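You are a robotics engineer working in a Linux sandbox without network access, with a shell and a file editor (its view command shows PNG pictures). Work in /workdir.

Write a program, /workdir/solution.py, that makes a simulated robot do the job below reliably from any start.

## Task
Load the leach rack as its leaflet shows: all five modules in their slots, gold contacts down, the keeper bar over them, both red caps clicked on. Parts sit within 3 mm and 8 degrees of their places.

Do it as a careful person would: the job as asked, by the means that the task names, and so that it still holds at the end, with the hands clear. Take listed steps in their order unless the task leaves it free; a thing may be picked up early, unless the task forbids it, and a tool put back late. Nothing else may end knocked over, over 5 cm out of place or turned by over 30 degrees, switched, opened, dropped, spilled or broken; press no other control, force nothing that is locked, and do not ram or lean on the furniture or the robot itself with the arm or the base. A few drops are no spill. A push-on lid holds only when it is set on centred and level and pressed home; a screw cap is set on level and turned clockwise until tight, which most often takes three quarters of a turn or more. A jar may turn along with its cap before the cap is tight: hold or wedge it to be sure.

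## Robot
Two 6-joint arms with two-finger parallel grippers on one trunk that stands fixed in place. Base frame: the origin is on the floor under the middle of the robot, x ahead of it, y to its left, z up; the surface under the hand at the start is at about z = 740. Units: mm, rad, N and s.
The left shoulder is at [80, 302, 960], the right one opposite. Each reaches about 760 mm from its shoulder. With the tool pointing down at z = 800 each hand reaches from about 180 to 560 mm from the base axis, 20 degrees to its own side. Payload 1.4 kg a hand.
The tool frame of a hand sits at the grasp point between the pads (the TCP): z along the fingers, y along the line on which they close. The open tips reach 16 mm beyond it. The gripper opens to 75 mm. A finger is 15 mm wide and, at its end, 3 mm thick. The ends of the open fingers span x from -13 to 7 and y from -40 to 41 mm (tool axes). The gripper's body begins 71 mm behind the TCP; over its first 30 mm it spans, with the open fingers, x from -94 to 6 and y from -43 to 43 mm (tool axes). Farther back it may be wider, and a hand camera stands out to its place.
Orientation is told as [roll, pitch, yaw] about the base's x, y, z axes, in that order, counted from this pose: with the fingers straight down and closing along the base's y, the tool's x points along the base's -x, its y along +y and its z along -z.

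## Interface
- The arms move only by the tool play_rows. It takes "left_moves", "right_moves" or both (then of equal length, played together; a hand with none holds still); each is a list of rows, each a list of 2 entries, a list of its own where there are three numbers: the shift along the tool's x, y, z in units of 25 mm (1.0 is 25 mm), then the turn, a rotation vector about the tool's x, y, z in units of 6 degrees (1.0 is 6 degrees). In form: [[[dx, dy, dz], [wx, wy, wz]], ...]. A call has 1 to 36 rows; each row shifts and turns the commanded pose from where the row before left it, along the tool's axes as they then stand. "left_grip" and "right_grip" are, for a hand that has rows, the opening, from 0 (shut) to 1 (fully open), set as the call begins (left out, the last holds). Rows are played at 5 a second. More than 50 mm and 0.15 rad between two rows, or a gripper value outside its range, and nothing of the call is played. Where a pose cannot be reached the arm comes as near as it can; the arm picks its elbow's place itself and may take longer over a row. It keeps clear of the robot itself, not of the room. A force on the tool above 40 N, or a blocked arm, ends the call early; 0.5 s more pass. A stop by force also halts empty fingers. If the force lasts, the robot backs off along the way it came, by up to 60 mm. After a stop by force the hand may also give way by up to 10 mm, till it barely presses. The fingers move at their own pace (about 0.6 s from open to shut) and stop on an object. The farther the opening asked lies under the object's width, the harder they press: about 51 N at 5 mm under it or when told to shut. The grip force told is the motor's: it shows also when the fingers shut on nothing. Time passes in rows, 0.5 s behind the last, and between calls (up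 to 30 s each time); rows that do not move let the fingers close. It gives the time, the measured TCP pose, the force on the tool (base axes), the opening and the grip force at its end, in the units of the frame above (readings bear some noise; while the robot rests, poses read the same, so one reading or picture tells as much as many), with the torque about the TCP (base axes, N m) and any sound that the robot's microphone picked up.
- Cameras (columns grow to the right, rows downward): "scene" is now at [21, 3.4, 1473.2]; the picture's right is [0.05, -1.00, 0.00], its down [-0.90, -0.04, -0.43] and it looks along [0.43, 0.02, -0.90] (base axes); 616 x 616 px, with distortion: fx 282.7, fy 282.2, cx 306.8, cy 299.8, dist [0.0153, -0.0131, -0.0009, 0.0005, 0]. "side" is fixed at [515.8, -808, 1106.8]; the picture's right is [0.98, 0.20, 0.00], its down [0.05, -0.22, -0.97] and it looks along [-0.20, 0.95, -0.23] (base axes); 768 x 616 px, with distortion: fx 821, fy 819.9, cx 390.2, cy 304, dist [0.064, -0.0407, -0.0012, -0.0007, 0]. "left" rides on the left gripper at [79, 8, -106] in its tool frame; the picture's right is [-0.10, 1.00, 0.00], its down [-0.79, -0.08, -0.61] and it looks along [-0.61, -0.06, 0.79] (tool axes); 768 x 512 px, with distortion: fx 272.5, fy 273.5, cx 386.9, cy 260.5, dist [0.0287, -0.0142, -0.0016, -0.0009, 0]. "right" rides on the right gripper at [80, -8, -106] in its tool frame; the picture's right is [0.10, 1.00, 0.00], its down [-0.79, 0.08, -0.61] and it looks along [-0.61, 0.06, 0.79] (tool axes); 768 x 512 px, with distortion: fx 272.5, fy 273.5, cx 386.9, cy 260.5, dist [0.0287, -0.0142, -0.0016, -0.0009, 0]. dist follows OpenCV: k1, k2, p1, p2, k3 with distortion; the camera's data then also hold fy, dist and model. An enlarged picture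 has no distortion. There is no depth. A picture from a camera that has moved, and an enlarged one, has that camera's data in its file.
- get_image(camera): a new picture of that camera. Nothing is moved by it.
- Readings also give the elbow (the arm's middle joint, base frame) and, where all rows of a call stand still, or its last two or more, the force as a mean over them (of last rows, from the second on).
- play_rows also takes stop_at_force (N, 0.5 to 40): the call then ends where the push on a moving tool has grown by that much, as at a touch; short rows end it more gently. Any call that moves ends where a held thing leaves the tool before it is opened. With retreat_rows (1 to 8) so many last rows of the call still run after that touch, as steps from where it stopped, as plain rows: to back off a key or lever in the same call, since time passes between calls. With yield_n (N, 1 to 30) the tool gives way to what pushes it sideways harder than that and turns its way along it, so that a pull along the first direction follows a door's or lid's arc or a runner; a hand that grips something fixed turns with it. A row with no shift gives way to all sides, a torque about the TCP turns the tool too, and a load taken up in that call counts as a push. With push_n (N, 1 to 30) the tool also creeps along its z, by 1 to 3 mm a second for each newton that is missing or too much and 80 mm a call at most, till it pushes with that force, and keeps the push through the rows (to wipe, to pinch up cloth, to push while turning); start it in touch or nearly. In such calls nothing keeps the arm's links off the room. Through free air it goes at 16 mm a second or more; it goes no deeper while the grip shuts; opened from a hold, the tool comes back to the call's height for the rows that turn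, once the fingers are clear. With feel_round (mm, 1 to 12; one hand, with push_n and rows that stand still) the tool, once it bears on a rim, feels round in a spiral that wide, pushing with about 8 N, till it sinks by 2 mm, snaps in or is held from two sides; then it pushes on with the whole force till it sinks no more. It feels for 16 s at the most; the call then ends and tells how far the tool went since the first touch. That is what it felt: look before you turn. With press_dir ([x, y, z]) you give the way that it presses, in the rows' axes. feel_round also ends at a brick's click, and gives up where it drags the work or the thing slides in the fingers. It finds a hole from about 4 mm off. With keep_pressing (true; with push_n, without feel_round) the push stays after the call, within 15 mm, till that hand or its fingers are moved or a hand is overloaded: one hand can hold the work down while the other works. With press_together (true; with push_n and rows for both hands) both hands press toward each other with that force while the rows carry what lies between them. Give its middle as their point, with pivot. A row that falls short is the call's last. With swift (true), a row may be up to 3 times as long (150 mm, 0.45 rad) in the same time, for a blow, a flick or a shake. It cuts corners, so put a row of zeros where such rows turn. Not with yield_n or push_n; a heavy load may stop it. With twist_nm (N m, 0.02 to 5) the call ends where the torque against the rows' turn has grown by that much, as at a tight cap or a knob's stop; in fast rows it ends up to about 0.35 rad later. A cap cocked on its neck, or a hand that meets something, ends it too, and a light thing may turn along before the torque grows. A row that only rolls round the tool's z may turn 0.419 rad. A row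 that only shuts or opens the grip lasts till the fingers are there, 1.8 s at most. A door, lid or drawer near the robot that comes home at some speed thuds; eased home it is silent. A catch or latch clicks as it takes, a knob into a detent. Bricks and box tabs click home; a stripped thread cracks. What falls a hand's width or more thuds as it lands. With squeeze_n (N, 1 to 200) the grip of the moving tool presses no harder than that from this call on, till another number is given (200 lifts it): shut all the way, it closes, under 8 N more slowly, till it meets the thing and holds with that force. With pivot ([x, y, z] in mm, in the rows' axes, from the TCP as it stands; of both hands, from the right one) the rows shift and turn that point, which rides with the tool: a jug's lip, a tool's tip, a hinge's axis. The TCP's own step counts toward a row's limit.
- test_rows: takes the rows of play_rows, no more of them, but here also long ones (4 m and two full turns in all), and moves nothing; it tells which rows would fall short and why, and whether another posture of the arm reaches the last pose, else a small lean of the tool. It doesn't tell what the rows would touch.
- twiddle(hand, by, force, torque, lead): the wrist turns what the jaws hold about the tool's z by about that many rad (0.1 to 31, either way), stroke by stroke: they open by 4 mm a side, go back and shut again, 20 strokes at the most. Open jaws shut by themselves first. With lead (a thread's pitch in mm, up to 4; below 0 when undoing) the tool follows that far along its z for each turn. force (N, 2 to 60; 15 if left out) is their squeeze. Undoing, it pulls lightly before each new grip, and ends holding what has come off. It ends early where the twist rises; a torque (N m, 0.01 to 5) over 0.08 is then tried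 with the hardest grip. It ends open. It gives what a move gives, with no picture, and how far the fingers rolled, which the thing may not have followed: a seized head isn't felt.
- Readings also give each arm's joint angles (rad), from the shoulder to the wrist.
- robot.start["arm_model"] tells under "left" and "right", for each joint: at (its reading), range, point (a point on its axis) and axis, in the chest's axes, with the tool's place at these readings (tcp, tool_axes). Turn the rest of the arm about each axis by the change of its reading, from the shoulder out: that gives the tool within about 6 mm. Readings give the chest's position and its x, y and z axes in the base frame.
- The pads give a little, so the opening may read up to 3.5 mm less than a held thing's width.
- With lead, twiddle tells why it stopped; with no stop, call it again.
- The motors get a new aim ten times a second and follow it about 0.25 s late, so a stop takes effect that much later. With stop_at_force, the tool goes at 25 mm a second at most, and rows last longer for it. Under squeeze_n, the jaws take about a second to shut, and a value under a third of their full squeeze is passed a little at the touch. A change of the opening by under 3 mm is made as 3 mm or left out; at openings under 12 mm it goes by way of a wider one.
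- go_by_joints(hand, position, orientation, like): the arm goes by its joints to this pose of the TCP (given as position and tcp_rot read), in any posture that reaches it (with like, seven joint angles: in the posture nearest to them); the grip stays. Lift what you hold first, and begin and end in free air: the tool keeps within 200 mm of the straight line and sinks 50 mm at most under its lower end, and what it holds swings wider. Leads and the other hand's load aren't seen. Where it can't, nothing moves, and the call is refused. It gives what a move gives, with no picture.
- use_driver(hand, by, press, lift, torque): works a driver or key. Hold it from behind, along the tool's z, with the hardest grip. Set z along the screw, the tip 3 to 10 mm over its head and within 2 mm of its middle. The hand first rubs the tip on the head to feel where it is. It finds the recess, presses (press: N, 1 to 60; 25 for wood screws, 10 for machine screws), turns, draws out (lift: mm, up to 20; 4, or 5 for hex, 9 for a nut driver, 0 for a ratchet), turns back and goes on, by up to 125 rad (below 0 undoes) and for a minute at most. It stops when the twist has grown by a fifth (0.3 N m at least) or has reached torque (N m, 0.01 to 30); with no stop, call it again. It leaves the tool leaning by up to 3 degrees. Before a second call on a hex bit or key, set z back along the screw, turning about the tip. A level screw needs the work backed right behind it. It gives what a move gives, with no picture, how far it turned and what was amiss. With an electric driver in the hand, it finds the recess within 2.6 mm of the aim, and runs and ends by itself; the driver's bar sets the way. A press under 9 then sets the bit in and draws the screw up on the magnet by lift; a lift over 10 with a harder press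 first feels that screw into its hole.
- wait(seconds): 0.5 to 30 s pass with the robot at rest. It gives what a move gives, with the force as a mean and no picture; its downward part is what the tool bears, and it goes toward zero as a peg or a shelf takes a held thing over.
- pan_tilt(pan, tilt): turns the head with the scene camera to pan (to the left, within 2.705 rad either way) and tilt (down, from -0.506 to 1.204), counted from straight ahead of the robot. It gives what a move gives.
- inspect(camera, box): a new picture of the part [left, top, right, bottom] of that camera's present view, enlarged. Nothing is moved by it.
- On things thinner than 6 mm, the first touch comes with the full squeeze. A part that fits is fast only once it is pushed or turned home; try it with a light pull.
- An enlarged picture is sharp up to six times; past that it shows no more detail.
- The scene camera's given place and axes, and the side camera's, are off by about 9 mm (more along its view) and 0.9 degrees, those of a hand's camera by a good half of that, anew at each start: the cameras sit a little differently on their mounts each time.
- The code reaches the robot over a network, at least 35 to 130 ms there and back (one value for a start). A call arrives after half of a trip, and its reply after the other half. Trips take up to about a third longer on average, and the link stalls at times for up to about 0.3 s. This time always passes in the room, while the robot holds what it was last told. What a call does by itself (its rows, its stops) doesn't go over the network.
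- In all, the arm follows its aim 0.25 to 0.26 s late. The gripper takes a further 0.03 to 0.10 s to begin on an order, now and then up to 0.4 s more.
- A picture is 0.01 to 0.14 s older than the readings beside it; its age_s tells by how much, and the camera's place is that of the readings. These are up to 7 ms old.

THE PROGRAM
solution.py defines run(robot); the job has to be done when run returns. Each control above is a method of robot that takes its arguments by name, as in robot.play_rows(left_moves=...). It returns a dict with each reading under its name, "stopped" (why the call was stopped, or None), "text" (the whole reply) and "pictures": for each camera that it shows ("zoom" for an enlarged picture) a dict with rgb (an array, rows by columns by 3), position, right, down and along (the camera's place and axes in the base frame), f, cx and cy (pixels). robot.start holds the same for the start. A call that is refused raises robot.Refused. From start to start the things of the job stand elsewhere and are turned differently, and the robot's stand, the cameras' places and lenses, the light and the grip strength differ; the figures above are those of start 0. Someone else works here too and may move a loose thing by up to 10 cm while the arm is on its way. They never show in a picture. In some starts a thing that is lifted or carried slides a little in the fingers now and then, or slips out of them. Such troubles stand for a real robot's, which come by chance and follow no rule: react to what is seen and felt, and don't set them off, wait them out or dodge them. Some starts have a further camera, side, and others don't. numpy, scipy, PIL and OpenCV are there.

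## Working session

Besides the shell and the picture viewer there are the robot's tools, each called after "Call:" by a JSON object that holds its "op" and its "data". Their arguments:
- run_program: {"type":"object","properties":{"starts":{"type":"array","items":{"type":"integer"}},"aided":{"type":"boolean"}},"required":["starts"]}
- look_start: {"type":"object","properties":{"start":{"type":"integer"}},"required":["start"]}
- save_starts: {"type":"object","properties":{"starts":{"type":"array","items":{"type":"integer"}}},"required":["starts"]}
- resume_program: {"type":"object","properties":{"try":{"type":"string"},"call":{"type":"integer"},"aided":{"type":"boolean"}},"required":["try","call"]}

Start 0 reads:
time_s: 0.0
left_position: [302.5, 322.9, 964.3]
left_tcp_rot: [-0.005, -0.007, -0.009]
left_contact_force: [-0.2, -0.2, 0.2]
left_wrist_torque: [-0.02, 0.0, -0.01]
left_grip_width: 75.0
left_finger_force: 0.1
left_joint angles: [-0.082, 0.056, 0.0, 1.831, 1.25, 1.564, -0.091]
left_elbow: [93.9, 303.1, 1224.1]
right_position: [309.3, -380.5, 966.5]
right_tcp_rot: [-0.019, 0.005, -0.005]
right_contact_force: [0.4, -0.2, 0.6]
right_wrist_torque: [0.0, 0.0, 0.02]
right_grip_width: 75.0
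right_finger_force: 0.0
right_joint angles: [-0.258, 0.122, 0.0, 1.751, 1.269, 1.59, -0.253]
right_elbow: [110.1, -313.1, 1221.9]
chest position: [-0.1, -0.1, 960.0]
chest axes: [[1.0, 0.0004, 0.0], [-0.0004, 1.0, 0.0], [0.0, 0.0, 1.0]]
head pan, tilt: [0.049, 1.122]
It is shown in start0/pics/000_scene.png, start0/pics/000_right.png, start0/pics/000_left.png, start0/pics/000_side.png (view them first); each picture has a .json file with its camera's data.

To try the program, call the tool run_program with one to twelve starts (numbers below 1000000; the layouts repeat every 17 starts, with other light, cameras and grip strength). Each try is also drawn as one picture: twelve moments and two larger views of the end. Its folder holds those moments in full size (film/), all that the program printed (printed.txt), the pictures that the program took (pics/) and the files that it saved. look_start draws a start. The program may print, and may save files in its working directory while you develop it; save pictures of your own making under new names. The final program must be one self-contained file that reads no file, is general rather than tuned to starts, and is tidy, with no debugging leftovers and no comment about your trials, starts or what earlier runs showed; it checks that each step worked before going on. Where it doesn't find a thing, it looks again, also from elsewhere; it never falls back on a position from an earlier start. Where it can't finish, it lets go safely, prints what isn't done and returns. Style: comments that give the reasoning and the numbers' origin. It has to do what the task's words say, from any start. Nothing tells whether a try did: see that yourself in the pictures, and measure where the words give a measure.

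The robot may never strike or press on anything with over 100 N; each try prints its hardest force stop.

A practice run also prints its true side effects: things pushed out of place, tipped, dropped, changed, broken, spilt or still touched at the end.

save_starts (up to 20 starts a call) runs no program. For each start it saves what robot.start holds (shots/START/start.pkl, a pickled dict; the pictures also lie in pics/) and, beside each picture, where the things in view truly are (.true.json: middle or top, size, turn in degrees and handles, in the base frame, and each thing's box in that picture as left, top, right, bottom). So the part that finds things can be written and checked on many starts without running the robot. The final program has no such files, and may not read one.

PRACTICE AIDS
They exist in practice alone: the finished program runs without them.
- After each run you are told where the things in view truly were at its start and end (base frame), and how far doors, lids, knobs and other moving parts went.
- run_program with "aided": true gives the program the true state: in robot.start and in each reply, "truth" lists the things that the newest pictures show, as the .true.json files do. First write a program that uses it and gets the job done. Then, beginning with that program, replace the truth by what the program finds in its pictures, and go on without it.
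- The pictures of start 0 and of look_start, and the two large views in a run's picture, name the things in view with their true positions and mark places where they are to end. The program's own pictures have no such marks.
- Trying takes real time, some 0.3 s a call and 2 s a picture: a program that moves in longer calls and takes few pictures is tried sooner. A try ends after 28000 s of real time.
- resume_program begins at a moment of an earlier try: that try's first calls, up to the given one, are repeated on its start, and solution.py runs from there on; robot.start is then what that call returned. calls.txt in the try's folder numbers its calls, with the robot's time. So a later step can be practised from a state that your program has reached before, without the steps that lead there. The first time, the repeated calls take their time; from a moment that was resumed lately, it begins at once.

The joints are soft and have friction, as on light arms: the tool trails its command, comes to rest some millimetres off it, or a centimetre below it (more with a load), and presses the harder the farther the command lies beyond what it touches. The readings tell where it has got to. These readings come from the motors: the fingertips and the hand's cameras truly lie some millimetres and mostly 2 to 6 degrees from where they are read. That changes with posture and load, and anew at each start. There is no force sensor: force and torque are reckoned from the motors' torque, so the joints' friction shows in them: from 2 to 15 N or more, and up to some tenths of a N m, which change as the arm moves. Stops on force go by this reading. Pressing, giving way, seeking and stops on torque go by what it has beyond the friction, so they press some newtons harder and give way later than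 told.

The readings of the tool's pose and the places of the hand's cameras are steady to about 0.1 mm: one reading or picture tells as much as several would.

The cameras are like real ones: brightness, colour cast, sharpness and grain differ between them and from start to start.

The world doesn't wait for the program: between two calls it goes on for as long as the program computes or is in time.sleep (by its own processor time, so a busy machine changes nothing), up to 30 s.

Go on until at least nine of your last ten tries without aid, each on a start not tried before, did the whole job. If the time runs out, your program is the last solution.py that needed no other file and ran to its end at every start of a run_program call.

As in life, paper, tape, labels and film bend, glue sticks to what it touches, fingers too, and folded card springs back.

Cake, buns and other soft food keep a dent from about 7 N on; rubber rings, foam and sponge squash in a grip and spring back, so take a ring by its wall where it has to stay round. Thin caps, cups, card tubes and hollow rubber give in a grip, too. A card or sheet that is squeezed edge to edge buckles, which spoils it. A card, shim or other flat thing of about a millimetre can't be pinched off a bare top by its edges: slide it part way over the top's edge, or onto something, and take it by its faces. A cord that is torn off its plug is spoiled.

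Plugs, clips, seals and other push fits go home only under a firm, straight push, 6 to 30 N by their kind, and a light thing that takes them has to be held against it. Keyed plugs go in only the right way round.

```bash
cd /workdir; ls -laR . | head -60; cat start0/pics/*.json; nproc; free -g; python3 -c "import cv2, scipy, numpy; print(cv2.__version__, scipy.__version__, numpy.__version__)"
```

```text
.:
total 16
drwxr-xr-x  4 agent agent 4096 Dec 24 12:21 .
drwxr-xr-x 22 root  root  4096 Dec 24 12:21 ..
drwxr-xr-x  2 agent agent 4096 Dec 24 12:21 pics
drwxr-xr-x  3 agent agent 4096 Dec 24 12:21 start0

./pics:
total 8
drwxr-xr-x 2 agent agent 4096 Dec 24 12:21 .
drwxr-xr-x 4 agent agent 4096 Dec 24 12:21 ..

./start0:
total 12
drwxr-xr-x 3 agent agent 4096 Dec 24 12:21 .
drwxr-xr-x 4 agent agent 4096 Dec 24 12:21 ..
drwxr-xr-x 2 agent agent 4096 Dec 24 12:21 pics

./start0/pics:
total 2036
drwxr-xr-x 2 agent agent   4096 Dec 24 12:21 .
drwxr-xr-x 3 agent agent   4096 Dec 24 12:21 ..
-rw-r--r-- 1 agent agent    277 Jan  1  1970 000_left.json
-rw-r--r-- 1 agent agent 502890 Jan  1  1970 000_left.png
-rw-r--r-- 1 agent agent    277 Jan  1  1970 000_right.json
-rw-r--r-- 1 agent agent 510090 Jan  1  1970 000_right.png
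-rw-r--r-- 1 agent agent    272 Jan  1  1970 000_scene.json
-rw-r--r-- 1 agent agent 451291 Jan  1  1970 000_scene.png
-rw-r--r-- 1 agent agent    274 Jan  1  1970 000_side.json
-rw-r--r-- 1 agent agent 587616 Jan  1  1970 000_side.png
{"position": [222.9, 332.7, 1070.2], "right": [0.1065, 0.9942, -0.0067], "down": [0.7826, -0.0796, 0.6174], "along": [0.6133, -0.071, -0.7866], "f": 272.5, "cx": 386.9, "cy": 260.5, "fy": 273.5, "dist": [0.0287, -0.0142, -0.0016, -0.0009, 0], "model": "radial", "age_s": 0.025}{"position": [230.3, -385.5, 1074.1], "right": [-0.0915, 0.9956, -0.019], "down": [0.7905, 0.0842, 0.6066], "along": [0.6055, 0.0404, -0.7948], "f": 272.5, "cx": 386.9, "cy": 260.5, "fy": 273.5, "dist": [0.0287, -0.0142, -0.0016, -0.0009, 0], "model": "radial", "age_s": 0.029}{"position": [21.0, 3.4, 1473.2], "right": [0.0498, -0.9988, 0.0], "down": [-0.9001, -0.0449, -0.4335], "along": [0.4329, 0.0216, -0.9012], "f": 282.7, "cx": 306.8, "cy": 299.8, "fy": 282.2, "dist": [0.0153, -0.0131, -0.0009, 0.0005, 0], "model": "radial", "age_s": 0.017}{"position": [515.8, -808.0, 1106.8], "right": [0.9792, 0.2029, 0.0], "down": [0.0457, -0.2206, -0.9743], "along": [-0.1977, 0.954, -0.2252], "f": 821.0, "cx": 390.2, "cy": 304.0, "fy": 819.9, "dist": [0.064, -0.0407, -0.0012, -0.0007, 0], "model": "radial", "age_s": 0.019}2
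               total        used        free      shared  buff/cache   available
Mem:               3           0           3           0           0           3
Swap:              0           0           0
4.12.0 1.16.1 2.3.5
```

View /workdir/start0/pics/000_scene.png

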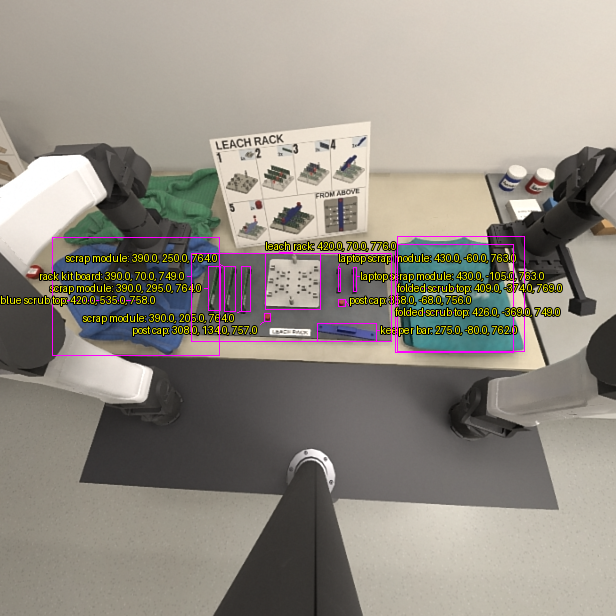

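View /workdir/start0/pics/000_right.png

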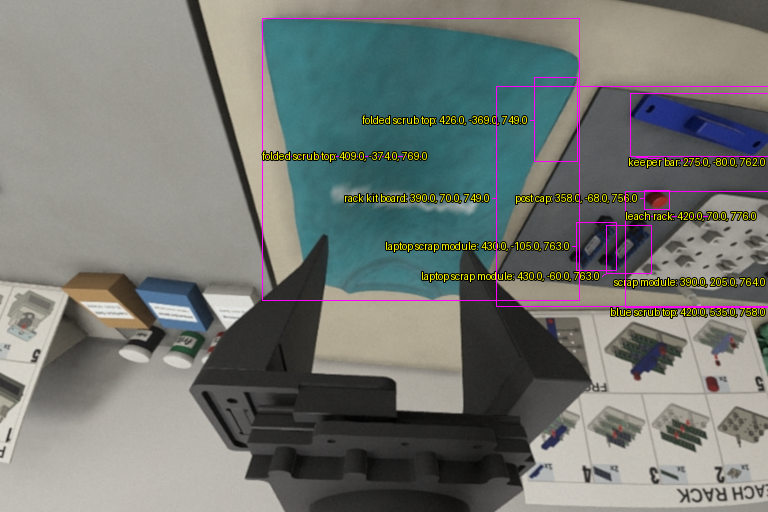

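View /workdir/start0/pics/000_left.png

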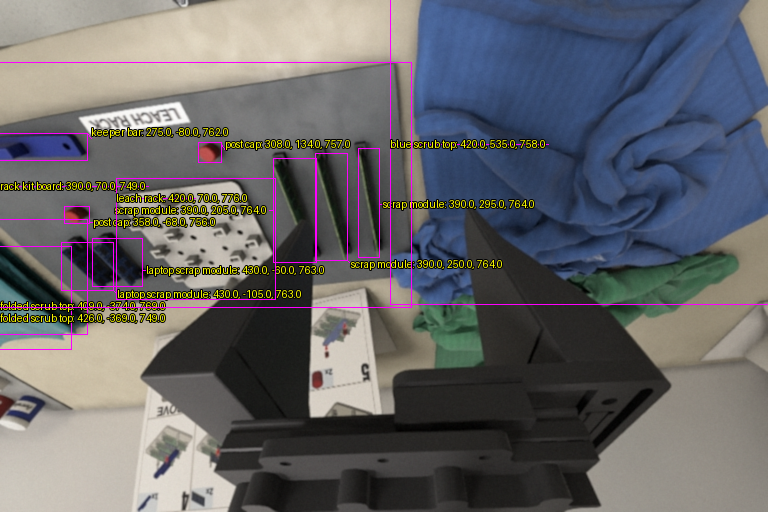

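View /workdir/start0/pics/000_side.png

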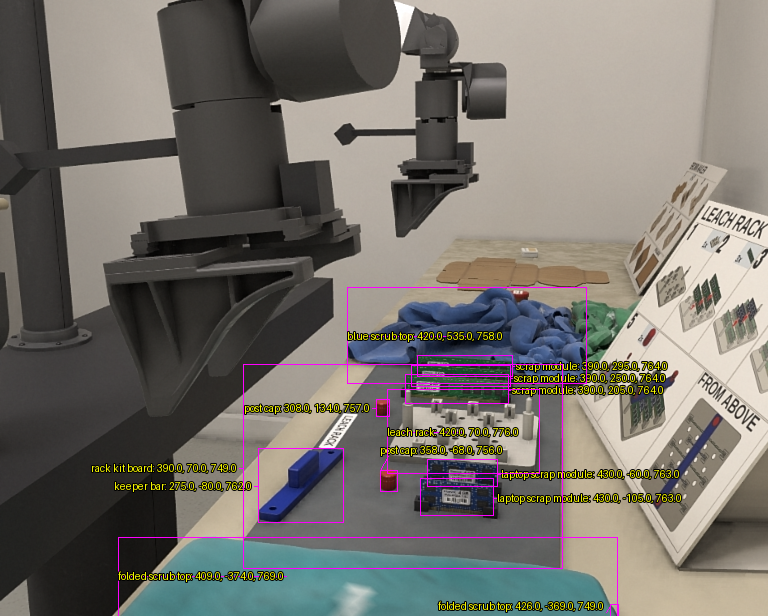

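Call:
{"op": "save_starts", "data": {"starts": [0,1,2,3,4,5,6,7,8,9,10,11,12,13,14,15,16]}}

```text
shots/0: start.pkl, pics/000_scene.true.json, pics/000_right.true.json, pics/000_left.true.json, pics/000_side.true.json
shots/1: start.pkl, pics/000_scene.true.json, pics/000_right.true.json, pics/000_left.true.json, pics/000_side.true.json
shots/2: start.pkl, pics/000_scene.true.json, pics/000_right.true.json, pics/000_left.true.json, pics/000_side.true.json
shots/3: start.pkl, pics/000_scene.true.json, pics/000_right.true.json, pics/000_left.true.json, pics/000_side.true.json
shots/4: start.pkl, pics/000_scene.true.json, pics/000_right.true.json, pics/000_left.true.json, pics/000_side.true.json
shots/5: start.pkl, pics/000_scene.true.json, pics/000_right.true.json, pics/000_left.true.json, pics/000_side.true.json
shots/6: start.pkl, pics/000_scene.true.json, pics/000_right.true.json, pics/000_left.true.json, pics/000_side.true.json
shots/7: start.pkl, pics/000_scene.true.json, pics/000_right.true.json, pics/000_left.true.json, pics/000_side.true.json
shots/8: start.pkl, pics/000_scene.true.json, pics/000_right.true.json, pics/000_left.true.json, pics/000_side.true.json
shots/9: start.pkl, pics/000_scene.true.json, pics/000_right.true.json, pics/000_left.true.json, pics/000_side.true.json
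shots/10: start.pkl, pics/000_scene.true.json, pics/000_right.true.json, pics/000_left.true.json, pics/000_side.true.json
shots/11: start.pkl, pics/000_scene.true.json, pics/000_right.true.json, pics/000_left.true.json, pics/000_side.true.json
shots/12: start.pkl, pics/000_scene.true.json, pics/000_right.true.json, pics/000_left.true.json, pics/000_side.true.json
shots/13: start.pkl, pics/000_scene.true.json, pics/000_right.true.json, pics/000_left.true.json, pics/000_side.true.json
shots/14: start.pkl, pics/000_scene.true.json, pics/000_right.true.json, pics/000_left.true.json, pics/000_side.true.json
shots/15: start.pkl, pics/000_scene.true.json, pics/000_right.true.json, pics/000_left.true.json, pics/000_side.true.json
shots/16: start.pkl, pics/000_scene.true.json, pics/000_right.true.json, pics/000_left.true.json, pics/000_side.true.json
```

```bash
cd /workdir; cat > solution.py <<'E'
import pickle
def run(robot):
    s=robot.start
    print({k:v for k,v in s.items() if k!='pictures'})
    r=robot.inspect(camera='scene',box=[205,115,375,255])
    print(r['text'])
    print({k:(v if k!='rgb' else v.shape) for k,v in r['pictures']['zoom'].items()})
    robot.inspect(camera='scene',box=[205,130,295,200])
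    robot.inspect(camera='scene',box=[285,120,375,200])
    robot.inspect(camera='scene',box=[215,185,310,255])
    robot.inspect(camera='scene',box=[290,180,375,250])
    robot.inspect(camera='scene',box=[190,235,400,350])
    robot.inspect(camera='scene',box=[255,245,335,325])
    robot.inspect(camera='side',box=[380,340,560,530])
    robot.inspect(camera='side',box=[240,390,410,530])
    robot.inspect(camera='left',box=[120,120,400,300])
E
```

```text
(no output)
```

Call:
{"op": "run_program", "data": {"starts": [0], "aided": true}}

```text
start 0: the program ran to its end; ended at 1 s after 10 calls; force stops 0; side effects: none; picture: runs/002_start0/film.png
truly, at the start (base frame, mm): scrap module middle [390.0, 205.0, 764.0], turned 0.0 degrees; laptop scrap module middle [430.0, -60.0, 763.0], turned 0.0 degrees; scrap module middle [390.0, 250.0, 764.0], turned 0.0 degrees; laptop scrap module middle [430.0, -105.0, 763.0], turned 0.0 degrees; scrap module middle [390.0, 295.0, 764.0], turned 0.0 degrees; keeper bar middle [275.0, -80.0, 762.0], turned -7.0 degrees; post cap middle [358.0, -68.0, 756.0], turned 126.0 degrees; post cap middle [308.0, 134.0, 757.0], turned 171.0 degrees; folded scrub top middle [409.0, -374.0, 769.0], turned -89.0 degrees; folded scrub top middle [426.0, -369.0, 749.0], turned -91.0 degrees; blue scrub top middle [420.0, 535.0, 758.0], its own corners (two of the hem, then the upper outer ends) [[337.0, 731.0, 742.0], [204.0, 380.0, 741.0], [512.0, 314.0, 741.0], [481.0, 813.0, 747.0]], the middle of its top edge [535.0, 536.0, 752.0], 38% lying open; rack kit board middle [390.0, 70.0, 749.0], turned -90.0 degrees; leach rack middle [420.0, 70.0, 776.0], turned -90.0 degrees
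truly, at the end (base frame, mm): scrap module middle [390.0, 205.0, 764.0], turned 0.0 degrees; laptop scrap module middle [430.0, -60.0, 763.0], turned 0.0 degrees; scrap module middle [390.0, 250.0, 764.0], turned 0.0 degrees; laptop scrap module middle [430.0, -105.0, 763.0], turned 0.0 degrees; scrap module middle [390.0, 295.0, 764.0], turned 0.0 degrees; keeper bar middle [275.0, -80.0, 762.0], turned -7.0 degrees; post cap middle [358.0, -68.0, 756.0], turned 126.0 degrees; post cap middle [308.0, 134.0, 757.0], turned 171.0 degrees; folded scrub top middle [409.0, -374.0, 769.0], turned -89.0 degrees; folded scrub top middle [426.0, -369.0, 749.0], turned -91.0 degrees; blue scrub top middle [420.0, 535.0, 758.0], its own corners (two of the hem, then the upper outer ends) [[337.0, 731.0, 742.0], [204.0, 380.0, 741.0], [512.0, 314.0, 741.0], [481.0, 813.0, 747.0]], the middle of its top edge [535.0, 536.0, 752.0], 38% lying open; rack kit board middle [390.0, 70.0, 749.0], turned -90.0 degrees; leach rack middle [420.0, 70.0, 776.0], turned -90.0 degrees
, 20.0], 'yaw': -91.0, 'tilt': 0, 'foot_top_z': [736.0, 762.0]}, {'name': 'blue scrub top', 'centre': [420.0, 535.0, 758.0], 'corners': [[200.0, 375.0, 766.0], [541.0, 316.0, 749.0], [537.0, 758.0, 748.0], [453.0, 821.0, 750.0]], 'top_z': 818.0, 'own_corners': [[337.0, 731.0, 742.0], [204.0, 380.0, 741.0], [512.0, 314.0, 741.0], [481.0, 813.0, 747.0]], 'lies_open': 0.38, 'neck': [535.0, 536.0, 752.0]}, {'name': 'rack kit board', 'centre': [390.0, 70.0, 749.0], 'size': [540.0, 270.0, 18.0], 'yaw': -90.0, 'tilt': 0, 'foot_top_z': [740.0, 759.0]}, {'name': 'leach rack', 'centre': [420.0, 70.0, 776.0], 'size': [152.0, 156.0, 56.0], 'yaw': -90.0, 'tilt': 0, 'foot_top_z': [748.0, 805.0]}], 'arm_model': {'left': {'at':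 [-0.08203, 0.0555, 0.0, 1.8305, 1.24983, 1.56451, -0.09093], 'range': [[-2.58309, 3.01942], [-1.53589, 2.05949], [0.0, 0.0], [0.03491, 3.05433], [-1.53589, 1.53589], [0.03491, 3.10669], [-2.05949, 2.05949]], 'point': [[60.0, 300.0, -40.9], [79.9, 301.6, 0.0], [79.9, 301.6, 0.0], [94.5, 302.8, 263.6], [345.2, 323.4, 244.7], [385.0, 326.7, 170.9], [345.9, 323.3, 135.4]], 'axis': [[0.0, 0.0, -1.0], [-0.0819, 0.9966, 0.0], [0.0, 0.0, 0.0], [-0.0819, 0.9966, 0.0], [-0.0819, 0.9966, 0.0], [0.9966, 0.0819, 0.0057], [-0.0062, 0.0058, 1.0]], 'slides': [False, False, False, False, False, False, False], 'tcp': [302.7, 322.9, 4.1], 'tool_axes': [[-0.9999, 0.009, -0.0062], [0.009, 0.9999, -0.0057], [0.0062, -0.0058, -1.0]]}, 'right': {'at': [-0.25848, 0.12182, 0.0, 1.75039, 1.26938, 1.58982, -0.25255], 'range': [[-2.58309, 3.01942], [-1.53589, 2.05949], [0.0, 0.0], [0.03491, 3.05433], [-1.53589, 1.53589], [0.03491, 3.10669], [-2.05949, 2.05949]], 'point': [[60.0, -300.0, -40.9], [79.3, -305.1, 0.0], [79.3, -305.1, 0.0], [110.4, -313.3, 262.0], [353.8, -377.7, 246.6], [391.9, -387.8, 172.6], [353.6, -378.3, 137.3]], 'axis': [[0.0, 0.0, 1.0], [0.2557, 0.9668, 0.0], [0.0, 0.0, 0.0], [0.2557, 0.9668, 0.0], [0.2557, 0.9668, 0.0], [-0.9668, 0.2557, 0.0001], [-0.0049, -0.0184, -0.9998]], 'slides': [False, False, False, False, False, False, False], 'tcp': [308.9, -380.5, 6.5], 'tool_axes': [[-1.0, 0.006, 0.0048], [0.0059, 0.9998, -0.0184], [-0.0049, -0.0184, -0.9998]]}}}
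3.63 times; it has an f, cx and cy of its own
{'position': array([  21. ,    3.3, 1473.2]), 'right': array([ 0.0494, -0.9988,  0.    ]), 'down': array([-0.9001, -0.0445, -0.4335]), 'along': array([ 0.4329,  0.0214, -0.9012]), 'f': 1026.3, 'cx': 368.8, 'cy': 723.2, 'age_s': 0.028, 'rgb': (616, 616, 3)}
```

```bash
cd /workdir; ls runs/002_start0 runs/002_start0/pics; head -c 3500 runs/002_start0/printed.txt; echo; cat shots/0/pics/000_scene.true.json; cat runs/002_start0/calls.txt
```

```text
runs/002_start0:
calls.txt
film
film.png
pics
printed.txt
solution.py

runs/002_start0/pics:
000_left.json
000_left.png
000_right.json
000_right.png
000_scene.json
000_scene.png
000_side.json
000_side.png
001_zoom.json
001_zoom.png
002_zoom.json
002_zoom.png
003_zoom.json
003_zoom.png
004_zoom.json
004_zoom.png
005_zoom.json
005_zoom.png
006_zoom.json
006_zoom.png
007_zoom.json
007_zoom.png
008_zoom.json
008_zoom.png
009_zoom.json
009_zoom.png
010_zoom.json
010_zoom.png
{'stopped': None, 'text': 'time_s: 0.0\nleft_position: [302.5, 322.9, 964.3]\nleft_tcp_rot: [-0.005, -0.007, -0.009]\nleft_contact_force: [-0.2, -0.2, 0.2]\nleft_wrist_torque: [-0.02, 0.0, -0.01]\nleft_grip_width: 75.0\nleft_finger_force: 0.1\nleft_joint angles: [-0.082, 0.056, 0.0, 1.831, 1.25, 1.564, -0.091]\nleft_elbow: [93.9, 303.1, 1224.1]\nright_position: [309.3, -380.5, 966.5]\nright_tcp_rot: [-0.019, 0.005, -0.005]\nright_contact_force: [0.4, -0.2, 0.6]\nright_wrist_torque: [0.0, 0.0, 0.02]\nright_grip_width: 75.0\nright_finger_force: 0.0\nright_joint angles: [-0.258, 0.122, 0.0, 1.751, 1.269, 1.59, -0.253]\nright_elbow: [110.1, -313.1, 1221.9]\nchest position: [-0.1, -0.1, 960.0]\nchest axes: [[1.0, 0.0004, 0.0], [-0.0004, 1.0, 0.0], [0.0, 0.0, 1.0]]\nhead pan, tilt: [0.049, 1.122]', 'time_s': 0.0, 'left_position':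 [302.5, 322.9, 964.3], 'left_tcp_rot': [-0.005, -0.007, -0.009], 'left_contact_force': [-0.2, -0.2, 0.2], 'left_wrist_torque': [-0.02, 0.0, -0.01], 'left_grip_width': 75.0, 'left_finger_force': 0.1, 'left_joint angles': [-0.082, 0.056, 0.0, 1.831, 1.25, 1.564, -0.091], 'left_elbow': [93.9, 303.1, 1224.1], 'right_position': [309.3, -380.5, 966.5], 'right_tcp_rot': [-0.019, 0.005, -0.005], 'right_contact_force': [0.4, -0.2, 0.6], 'right_wrist_torque': [0.0, 0.0, 0.02], 'right_grip_width': 75.0, 'right_finger_force': 0.0, 'right_joint angles': [-0.258, 0.122, 0.0, 1.751, 1.269, 1.59, -0.253], 'right_elbow': [110.1, -313.1, 1221.9], 'chest position': [-0.1, -0.1, 960.0], 'chest axes': [[1.0, 0.0004, 0.0], [-0.0004, 1.0, 0.0], [0.0, 0.0, 1.0]], 'head pan, tilt': [0.049, 1.122], 'truth': [{'name': 'scrap module', 'centre': [390.0, 205.0, 764.0], 'size': [133.0, 3.0, 30.0], 'yaw': 0.0, 'tilt': 0, 'foot_top_z': [749.0, 779.0]}, {'name': 'laptop scrap module', 'centre': [430.0, -60.0, 763.0], 'size': [68.0, 3.0, 30.0], 'yaw': 0.0, 'tilt': 0, 'foot_top_z': [748.0, 778.0]}, {'name': 'scrap module', 'centre': [390.0, 250.0, 764.0], 'size': [133.0, 3.0, 30.0], 'yaw': 0.0, 'tilt': 0, 'foot_top_z': [749.0, 779.0]}, {'name': 'laptop scrap module', 'centre': [430.0, -105.0, 763.0], 'size': [68.0, 3.0, 30.0], 'yaw': 0.0, 'tilt': 0, 'foot_top_z': [748.0, 778.0]}, {'name': 'scrap module', 'centre': [390.0, 295.0, 764.0], 'size': [133.0, 3.0, 30.0], 'yaw': 0.0, 'tilt': 0, 'foot_top_z': [749.0, 779.0]}, {'name': 'keeper bar', 'centre': [275.0, -80.0, 762.0], 'size': [22.0, 156.0, 28.0], 'yaw': -7.0, 'tilt': 0, 'foot_top_z': [748.0, 776.0]}, {'name': 'post cap', 'centre': [358.0, -68.0, 756.0], 'size': [16.0, 16.0, 16.0], 'yaw': 126.0, 'tilt': 0, 'foot_top_z': [748.0, 764.0]}, {'name': 'post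 cap', 'centre': [308.0, 134.0, 757.0], 'size': [16.0, 16.0, 16.0], 'yaw': 171.0, 'tilt': 0, 'foot_top_z': [749.0, 765.0]}, {'name': 'folded scrub top', 'centre': [409.0, -374.0, 769.0], 'size': [286.0, 372.0, 20.0], 'yaw': -89.0, 'tilt': 0, 'foot_top_z': [760.0, 779.0]}, {'name': 'folded scrub top', 'centre': [426.0, -369.0, 749.0], 'size': [286.0, 372.0, 20.0], 'yaw': -91.0, 'tilt': 0, 'foot_top_z': [736.0, 762.0]}, {'name': 'blue scrub top', 'centre': [420.0, 535.0, 758.0], 'corners': [[200.0, 375.0, 766.0], [541.0, 316.0, 749.0], [537.0, 758.0, 748.0], [453.0, 821.0, 750.0]], 'top_z': 818.0, 'own_corners': [[337.0, 731.0, 742.0], [204.0, 380.0, 741.0], [512.0, 314.0, 741.0], [481.0, 813.0, 747.0]], 'lies_open': 0.38, 'neck': [535.0, 536.0, 752.0]}, {'name': 'rack kit board', 'centre': [390.0, 70.0, 749.0], 'size': [540.0, 270.0, 18.0], 'yaw': -90.0,
{"time_s": 0.0, "things": [{"name": "scrap module", "centre": [390.0, 205.0, 764.0], "size": [133.0, 3.0, 30.0], "yaw": 0.0, "tilt": 0, "foot_top_z": [749.0, 779.0], "box": [241, 266, 250, 311]}, {"name": "laptop scrap module", "centre": [430.0, -60.0, 763.0], "size": [68.0, 3.0, 30.0], "yaw": 0.0, "tilt": 0, "foot_top_z": [748.0, 778.0], "box": [338, 268, 340, 291]}, {"name": "scrap module", "centre": [390.0, 250.0, 764.0], "size": [133.0, 3.0, 30.0], "yaw": 0.0, "tilt": 0, "foot_top_z": [749.0, 779.0], "box": [224, 266, 235, 311]}, {"name": "laptop scrap module", "centre": [430.0, -105.0, 763.0], "size": [68.0, 3.0, 30.0], "yaw": 0.0, "tilt": 0, "foot_top_z": [748.0, 778.0], "box": [353, 267, 356, 291]}, {"name": "scrap module", "centre": [390.0, 295.0, 764.0], "size": [133.0, 3.0, 30.0], "yaw": 0.0, "tilt": 0, "foot_top_z": [749.0, 779.0], "box": [208, 266, 220, 310]}, {"name": "keeper bar", "centre": [275.0, -80.0, 762.0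], "size": [22.0, 156.0, 28.0], "yaw": -7.0, "tilt": 0, "foot_top_z": [748.0, 776.0], "box": [317, 323, 376, 341]}, {"name": "post cap", "centre": [358.0, -68.0, 756.0], "size": [16.0, 16.0, 16.0], "yaw": 126.0, "tilt": 0, "foot_top_z": [748.0, 764.0], "box": [338, 299, 345, 306]}, {"name": "post cap", "centre": [308.0, 134.0, 757.0], "size": [16.0, 16.0, 16.0], "yaw": 171.0, "tilt": 0, "foot_top_z": [749.0, 765.0], "box": [264, 313, 270, 321]}, {"name": "folded scrub top", "centre": [409.0, -374.0, 769.0], "size": [286.0, 372.0, 20.0], "yaw": -89.0, "tilt": 0, "foot_top_z": [760.0, 779.0], "box": [397, 236, 524, 351]}, {"name": "folded scrub top", "centre": [426.0, -369.0, 749.0], "size": [286.0, 372.0, 20.0], "yaw": -91.0, "tilt": 0, "foot_top_z": [736.0, 762.0], "box": [395, 244, 513, 352]}, {"name": "blue scrub top", "centre": [420.0, 535.0, 758.0], "corners": [[200.0, 375.0, 766.0], [541.0, 316.0, 749.0], [537.0, 758.0, 748.0], [453.0, 821.0, 750.0]], "top_z": 818.0, "own_corners": [[337.0, 731.0, 742.0], [204.0, 380.0, 741.0], [512.0, 314.0, 741.0], [481.0, 813.0, 747.0]], "lies_open": 0.38, "neck": [535.0, 536.0, 752.0], "box": [52, 237, 219, 355]}, {"name": "rack kit board", "centre": [390.0, 70.0, 749.0], "size": [540.0, 270.0, 18.0], "yaw": -90.0, "tilt": 0, "foot_top_z": [740.0, 759.0], "box": [191, 253, 391, 341]}, {"name": "leach rack", "centre": [420.0, 70.0, 776.0], "size": [152.0, 156.0, 56.0], "yaw": -90.0, "tilt": 0, "foot_top_z": [748.0, 805.0], "box": [265, 253, 320, 309]}]}1 0.1 s inspect
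2 0.2 s inspect
3 0.3 s inspect
4 0.4 s inspect
5 0.4 s inspect
6 0.5 s inspect
7 0.7 s inspect
8 0.8 s inspect
9 0.9 s inspect
10 1.0 s inspect
```

View /workdir/runs/002_start0/pics/001_zoom.png

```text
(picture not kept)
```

```bash
cd /workdir; cat > mont.py <<'E'
import sys,cv2,numpy as np
def mont(out,files,cols=2,w=None):
    ims=[cv2.imread(f) if isinstance(f,str) else f for f in files]
    if w: ims=[cv2.resize(i,(w,int(i.shape[0]*w/i.shape[1])),interpolation=cv2.INTER_AREA if w<i.shape[1] else cv2.INTER_CUBIC) for i in ims]
    H=max(i.shape[0] for i in ims);W=max(i.shape[1] for i in ims)
    rows=(len(ims)+cols-1)//cols
    M=np.zeros((rows*H,cols*W,3),np.uint8)
    for k,i in enumerate(ims):
        M[k//cols*H:k//cols*H+i.shape[0],k%cols*W:k%cols*W+i.shape[1]]=i
    cv2.imwrite(out,M)
if __name__=='__main__':
    mont(sys.argv[1],sys.argv[4:],int(sys.argv[2]),int(sys.argv[3]) or None)
E
P=runs/002_start0/pics; mkdir -p v; python3 mont.py v/a.png 2 0 $P/00{2,3,4,5}_zoom.png;  python3 mont.py v/b.png 2 0 $P/00{7,8,9}_zoom.png $P/010_zoom.png
```

```text
(no output)
```

View /workdir/v/a.png

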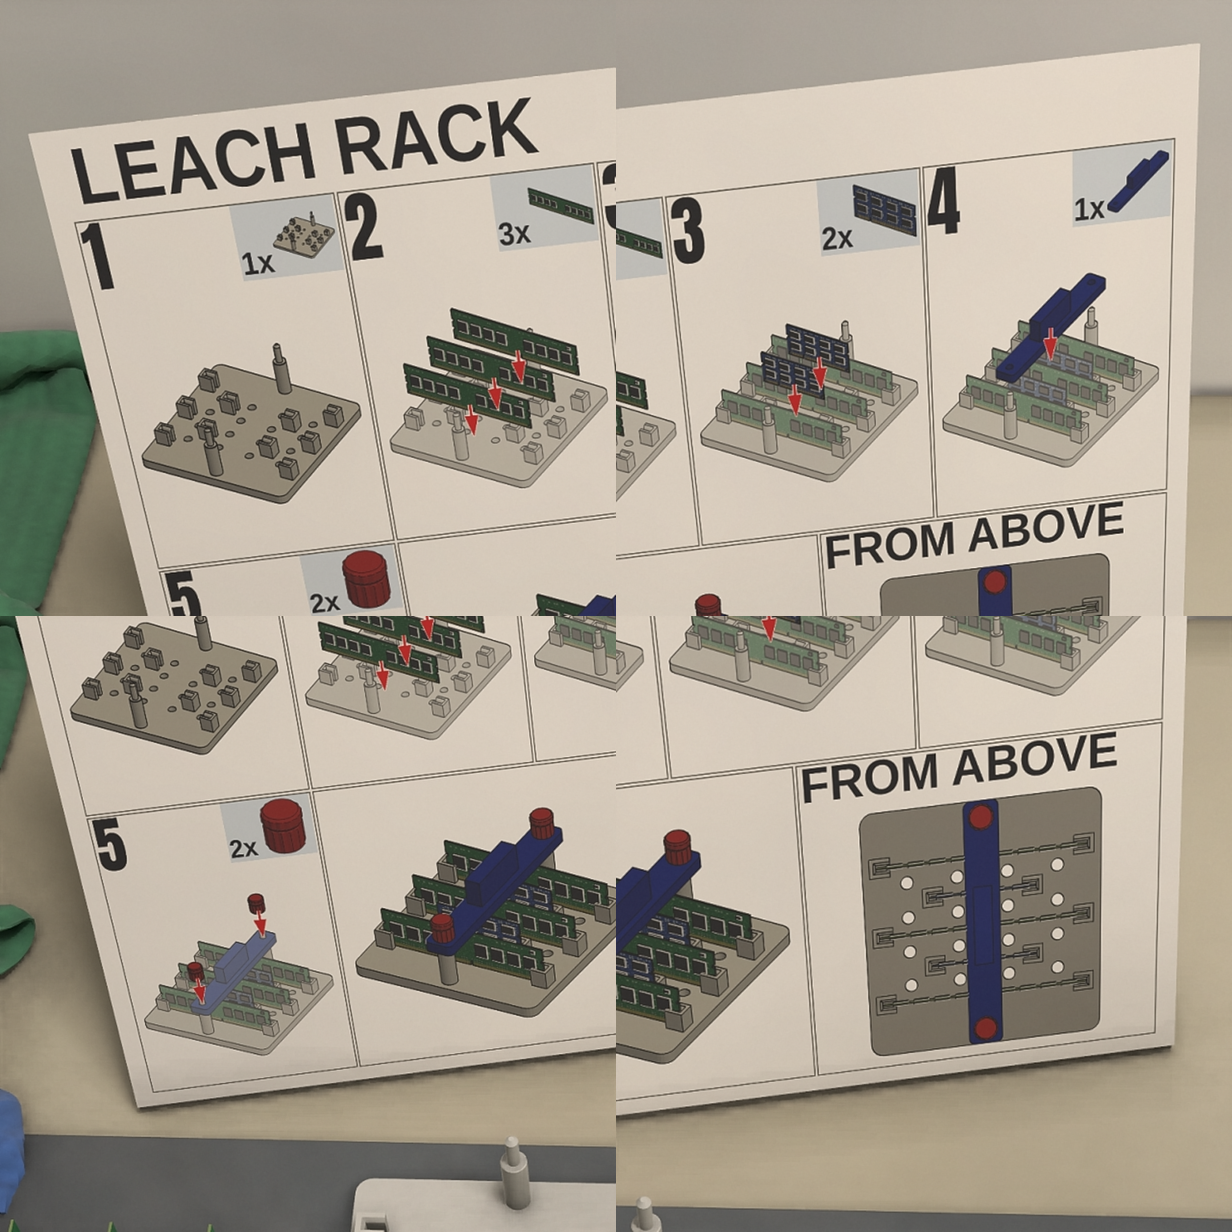

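View /workdir/v/b.png

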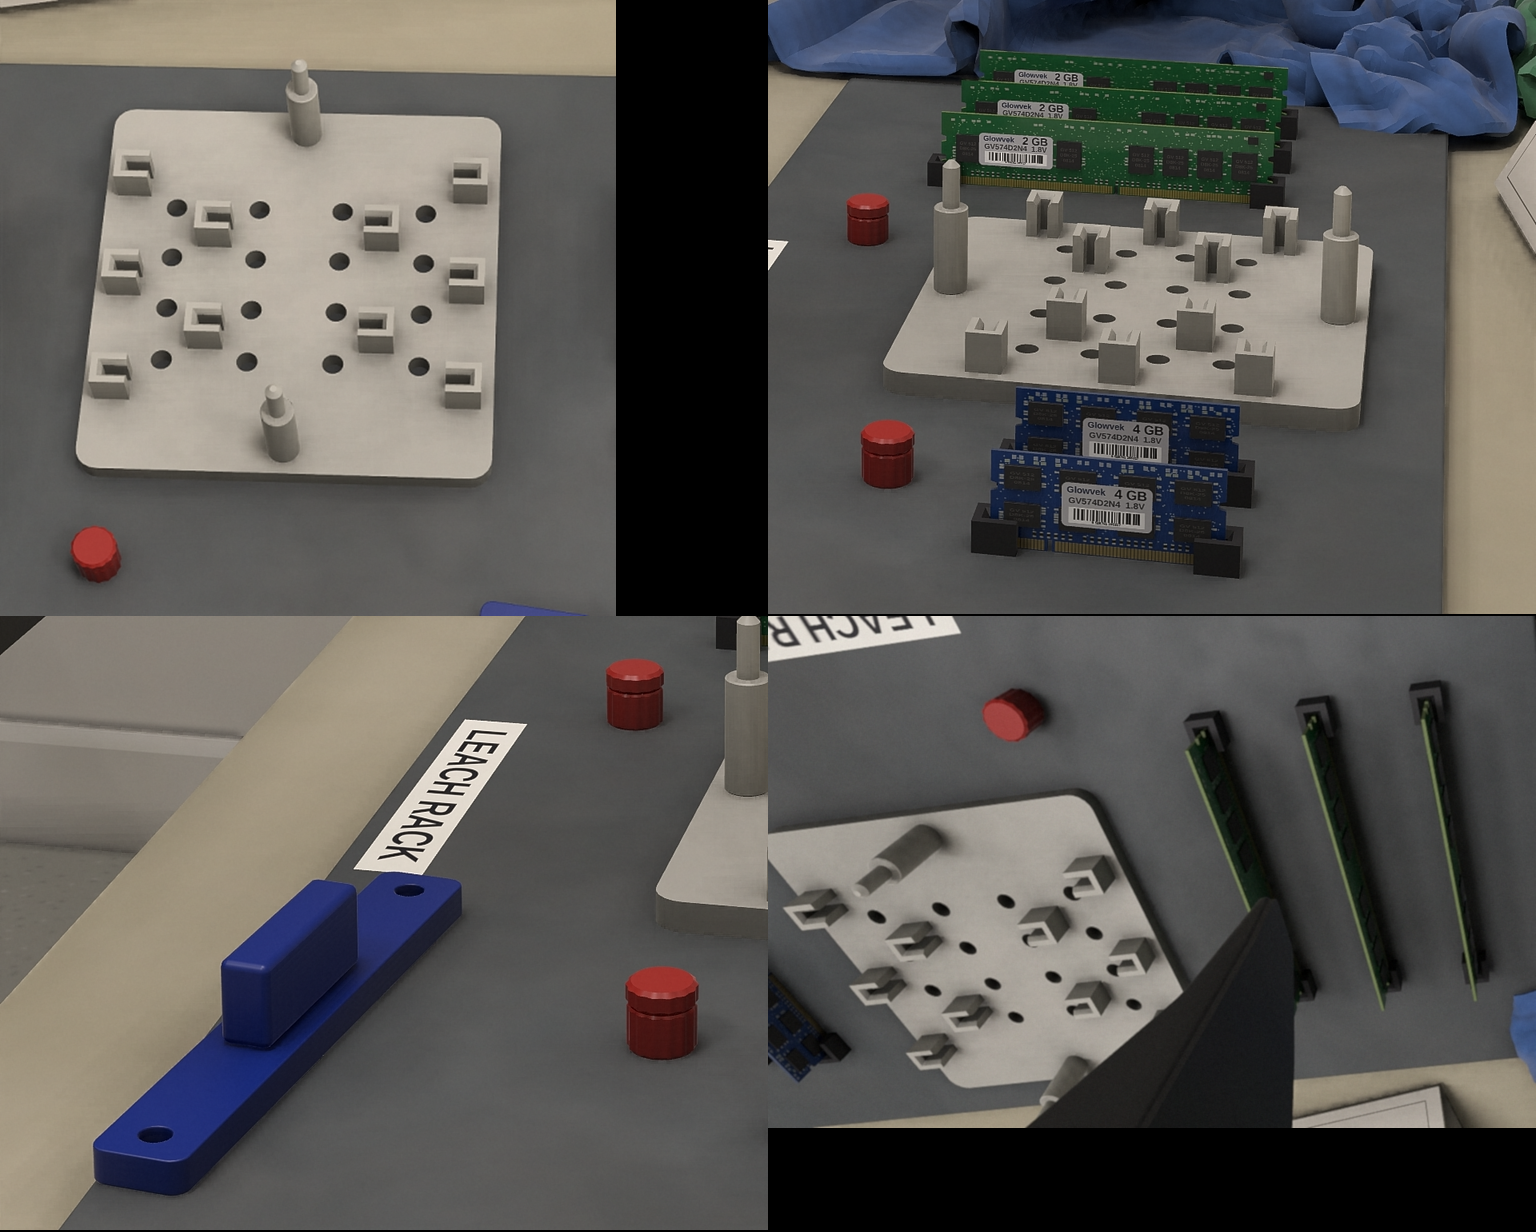

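```bash
cd /workdir; cat > lay.py <<'E'
import pickle,json,glob,cv2,numpy as np
from mont import mont
ims=[]
for s in range(17):
    st=pickle.load(open(f'shots/{s}/start.pkl','rb'))
    T={}
    for f in glob.glob(f'shots/{s}/pics/*.true.json'):
        for t in json.load(open(f))['things']:
            T[(t['name'],tuple(t.get('centre',[])))]=t
    print(s,list(st['pictures']),st['left_position'],st['right_position'],st['head pan, tilt'],st['chest position'])
    print('   ','; '.join(f"{k[0].replace('scrap module','M').replace('laptop','l')} {[int(x) for x in k[1]]} {t.get('yaw')}" for k,t in sorted(T.items()) if any(w in k[0] for w in ('module','cap','bar','rack'))))
    print('    other:',{k[0] for k in T if not any(w in k[0] for w in ('module','cap','bar','rack'))})
    im=st['pictures']['scene']['rgb'][:,:,::-1]
    ims.append(np.ascontiguousarray(im[80:400,100:520]))
mont('v/a.png',ims[:9],3,560);mont('v/b.png',ims[9:],3,560)
print(st['pictures']['left'].keys())
E
python3 lay.py
```

```text
0 ['scene', 'right', 'left', 'side'] [302.5, 322.9, 964.3] [309.3, -380.5, 966.5] [0.049, 1.122] [-0.1, -0.1, 960.0]
    keeper bar [275, -80, 762] -7.0; l M [430, -105, 763] 0.0; l M [430, -60, 763] 0.0; leach rack [420, 70, 776] -90.0; post cap [308, 134, 757] 171.0; post cap [358, -68, 756] 126.0; rack kit board [390, 70, 749] -90.0; M [390, 205, 764] 0.0; M [390, 250, 764] 0.0; M [390, 295, 764] 0.0
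    other: {'blue scrub top', 'folded scrub top'}
1 ['scene', 'right', 'left', 'side'] [264.9, 458.5, 962.8] [350.6, -181.3, 965.3] [-0.374, 0.897] [-0.0, -0.1, 960.0]
    keeper bar [343, -215, 760] 23.0; l M [530, -255, 763] 0.0; l M [530, -210, 763] 0.0; leach rack [520, -80, 776] -90.0; post cap [445, -289, 756] -164.0; post cap [643, -287, 748] -87.0; rack kit board [490, -80, 749] -90.0; M [490, 55, 764] 0.0; M [490, 100, 764] 0.0; M [490, 145, 764] 0.0
    other: {'blue scrub top', 'folded scrub top'}
2 ['scene', 'right', 'left', 'side'] [350.8, 228.4, 988.2] [275.3, -25.1, 989.9] [0.007, 1.073] [0.0, -0.1, 960.0]
    keeper bar [470, -262, 762] -90.0; l M [480, -205, 763] 0.0; l M [480, -160, 763] 0.0; leach rack [470, -30, 776] -90.0; post cap [321, -119, 756] 122.0; post cap [355, 33, 757] 178.0; rack kit board [440, -30, 749] -90.0; M [440, 105, 764] 0.0; M [440, 150, 764] 0.0; M [440, 195, 764] 0.0
    other: {'blue scrub top'}
3 ['scene', 'right', 'left', 'side'] [306.0, 248.7, 1032.2] [291.6, -417.3, 962.3] [0.199, 1.04] [0.1, 0.1, 960.0]
    keeper bar [462, -157, 762] -50.0; l M [580, -155, 763] 0.0; l M [580, -110, 763] 0.0; leach rack [570, 20, 776] -90.0; post cap [424, -73, 756] 140.0; post cap [669, -88, 756] -89.0; rack kit board [540, 20, 749] -90.0; M [540, 155, 764] 0.0; M [540, 200, 764] 0.0; M [540, 245, 764] 0.0
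    other: {'blue scrub top', 'folded scrub top'}
4 ['scene', 'right', 'left', 'side'] [310.8, 245.8, 964.6] [287.1, -417.5, 961.5] [0.106, 1.173] [0.2, 0.1, 959.9]
    keeper bar [440, -208, 762] 86.0; l M [480, -155, 763] 0.0; l M [480, -110, 763] 0.0; leach rack [470, 20, 776] -90.0; post cap [308, -21, 756] 44.0; post cap [402, -157, 756] 174.0; rack kit board [440, 20, 749] -90.0; M [440, 155, 764] 0.0; M [440, 200, 764] 0.0; M [440, 245, 764] 0.0
    other: {'blue scrub top', 'folded scrub top'}
5 ['scene', 'right', 'left', 'side'] [314.4, 112.3, 966.2] [308.6, -125.6, 965.8] [-0.255, 1.004] [-0.1, 0.1, 959.9]
    keeper bar [520, -312, 762] -90.0; l M [530, -255, 763] 0.0; l M [530, -210, 763] 0.0; leach rack [520, -80, 776] -90.0; post cap [361, -302, 756] -145.0; post cap [414, -37, 757] 154.0; rack kit board [490, -80, 749] -90.0; M [490, 55, 764] 0.0; M [490, 100, 764] 0.0; M [490, 145, 764] 0.0
    other: {'blue scrub top'}
6 ['scene', 'right', 'left', 'side'] [301.8, 140.9, 965.0] [313.6, -112.7, 965.5] [-0.236, 1.075] [-0.3, 0.0, 960.0]
    keeper bar [420, -312, 762] -90.0; l M [430, -255, 763] 0.0; l M [430, -210, 763] 0.0; leach rack [420, -80, 776] -90.0; leach rack leaflet [691, -43, 873] -91.0; post cap [307, -83, 756] -99.0; post cap [492, 23, 757] 171.0; rack kit board [390, -80, 749] -90.0; M [390, 55, 764] 0.0; M [390, 100, 764] 0.0; M [390, 145, 764] 0.0
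    other: {'blue scrub top'}
7 ['scene', 'right', 'left', 'side'] [345.2, 196.6, 965.5] [259.2, -89.3, 998.4] [-0.145, 1.079] [0.0, 0.1, 959.9]
    keeper bar [420, -312, 762] -90.0; l M [430, -255, 763] 0.0; l M [430, -210, 763] 0.0; leach rack [420, -80, 776] -90.0; leach rack leaflet [641, -70, 873] -89.0; post cap [305, 2, 757] 110.0; post cap [512, 20, 757] 178.0; rack kit board [390, -80, 749] -90.0; M [390, 55, 764] 0.0; M [390, 100, 764] 0.0; M [390, 145, 764] 0.0
    other: {'green scrub top', 'blue scrub top'}
8 ['scene', 'right', 'left', 'side'] [294.0, 266.3, 964.4] [310.5, -368.6, 962.8] [0.29, 1.129] [0.0, -0.1, 959.9]
    keeper bar [303, 108, 762] -139.0; l M [480, -105, 763] 0.0; l M [480, -60, 763] 0.0; leach rack [470, 70, 776] -90.0; post cap [539, 208, 757] 136.0; post cap [565, -58, 756] 44.0; rack kit board [440, 70, 749] -90.0; M [440, 205, 764] 0.0; M [440, 250, 764] 0.0; M [440, 295, 764] 0.0
    other: {'blue scrub top', 'folded scrub top'}
9 ['scene', 'right', 'left', 'side'] [276.5, 280.1, 963.6] [301.5, -395.2, 961.5] [0.019, 1.161] [0.1, 0.1, 960.1]
    keeper bar [470, -212, 762] -90.0; l M [480, -155, 763] 0.0; l M [480, -110, 763] 0.0; leach rack [470, 20, 776] -90.0; post cap [346, 58, 757] 60.0; post cap [359, 8, 756] -62.0; rack kit board [440, 20, 749] -90.0; M [440, 155, 764] 0.0; M [440, 200, 764] 0.0; M [440, 245, 764] 0.0
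    other: {'blue scrub top', 'folded scrub top'}
10 ['scene', 'right', 'left', 'side'] [333.7, 219.2, 964.6] [286.0, -431.3, 1015.8] [-0.086, 1.143] [-0.0, 0.1, 959.9]
    keeper bar [492, -263, 762] 99.0; l M [480, -205, 763] 0.0; l M [480, -160, 763] 0.0; leach rack [470, -30, 776] -90.0; leach rack leaflet [698, 7, 873] -92.0; post cap [354, -85, 756] -126.0; post cap [362, -148, 756] -117.0; rack kit board [440, -30, 749] -90.0; M [440, 105, 764] 0.0; M [440, 150, 764] 0.0; M [440, 195, 764] 0.0
    other: {'blue scrub top', 'folded scrub top'}
11 ['scene', 'right', 'left', 'side'] [355.8, 220.1, 965.3] [275.6, -443.7, 1003.1] [-0.265, 1.175] [0.0, 0.1, 959.9]
    keeper bar [356, -128, 762] 15.0; l M [530, -205, 763] 0.0; l M [530, -160, 763] 0.0; leach rack [520, -30, 776] -90.0; post cap [340, -261, 748] -123.0; post cap [457, -200, 756] 125.0; rack kit board [490, -30, 749] -90.0; M [490, 105, 764] 0.0; M [490, 150, 764] 0.0; M [490, 195, 764] 0.0
    other: {'blue scrub top', 'folded scrub top'}
12 ['scene', 'right', 'left', 'side'] [307.1, 251.6, 964.8] [299.3, -395.8, 985.0] [-0.073, 0.956] [-0.0, 0.1, 960.1]
    keeper bar [306, -59, 762] 175.0; l M [480, -105, 763] 0.0; l M [480, -60, 763] 0.0; leach rack [470, 70, 776] -90.0; post cap [525, -153, 756] 80.0; post cap [558, -102, 756] 65.0; rack kit board [440, 70, 749] -90.0; M [440, 205, 764] 0.0; M [440, 250, 764] 0.0; M [440, 295, 764] 0.0
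    other: {'blue scrub top', 'folded scrub top'}
13 ['scene', 'right', 'left', 'side'] [290.9, 162.4, 989.6] [313.1, -113.4, 965.4] [-0.133, 1.124] [-0.1, -0.2, 960.1]
    keeper bar [420, -262, 762] -90.0; l M [430, -205, 763] 0.0; l M [430, -160, 763] 0.0; leach rack [420, -30, 776] -90.0; leach rack leaflet [661, -13, 873] -89.0; post cap [237, -111, 748] 97.0; post cap [286, -151, 756] -66.0; rack kit board [390, -30, 749] -90.0; M [390, 105, 764] 0.0; M [390, 150, 764] 0.0; M [390, 195, 764] 0.0
    other: {'blue scrub top', 'folded scrub top'}
14 ['scene', 'right', 'left', 'side'] [298.8, 149.1, 965.0] [307.9, -127.7, 965.5] [-0.192, 1.049] [0.1, -0.1, 960.2]
    keeper bar [470, -362, 762] -90.0; l M [480, -305, 763] 0.0; l M [480, -260, 763] 0.0; leach rack [470, -130, 776] -90.0; leach rack leaflet [696, -132, 873] -91.0; post cap [329, 43, 757] -137.0; post cap [551, -309, 756] -28.0; rack kit board [440, -130, 749] -90.0; M [440, 5, 764] 0.0; M [440, 50, 764] 0.0; M [440, 95, 764] 0.0
    other: {'blue scrub top'}
15 ['scene', 'right', 'left', 'side'] [280.7, 280.2, 964.3] [305.2, -384.5, 965.0] [0.195, 0.993] [0.1, 0.1, 960.0]
    keeper bar [470, -162, 762] -90.0; l M [480, -105, 763] 0.0; l M [480, -60, 763] 0.0; leach rack [470, 70, 776] -90.0; post cap [350, 1, 756] -84.0; post cap [412, -41, 756] -77.0; rack kit board [440, 70, 749] -90.0; M [440, 205, 764] 0.0; M [440, 250, 764] 0.0; M [440, 295, 764] 0.0
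    other: {'blue scrub top', 'folded scrub top'}
16 ['scene', 'right', 'left', 'side'] [305.4, 252.9, 964.8] [273.2, -24.9, 965.4] [0.005, 1.101] [-0.1, -0.1, 960.0]
    keeper bar [420, -212, 762] -90.0; l M [430, -155, 763] 0.0; l M [430, -110, 763] 0.0; leach rack [420, 20, 776] -90.0; leach rack leaflet [661, 16, 873] -90.0; post cap [292, 11, 756] -36.0; post cap [408, -79, 756] 70.0; rack kit board [390, 20, 749] -90.0; M [390, 155, 764] 0.0; M [390, 200, 764] 0.0; M [390, 245, 764] 0.0
    other: {'blue scrub top'}
dict_keys(['position', 'right', 'down', 'along', 'f', 'cx', 'cy', 'fy', 'dist', 'model', 'age_s', 'rgb'])
```

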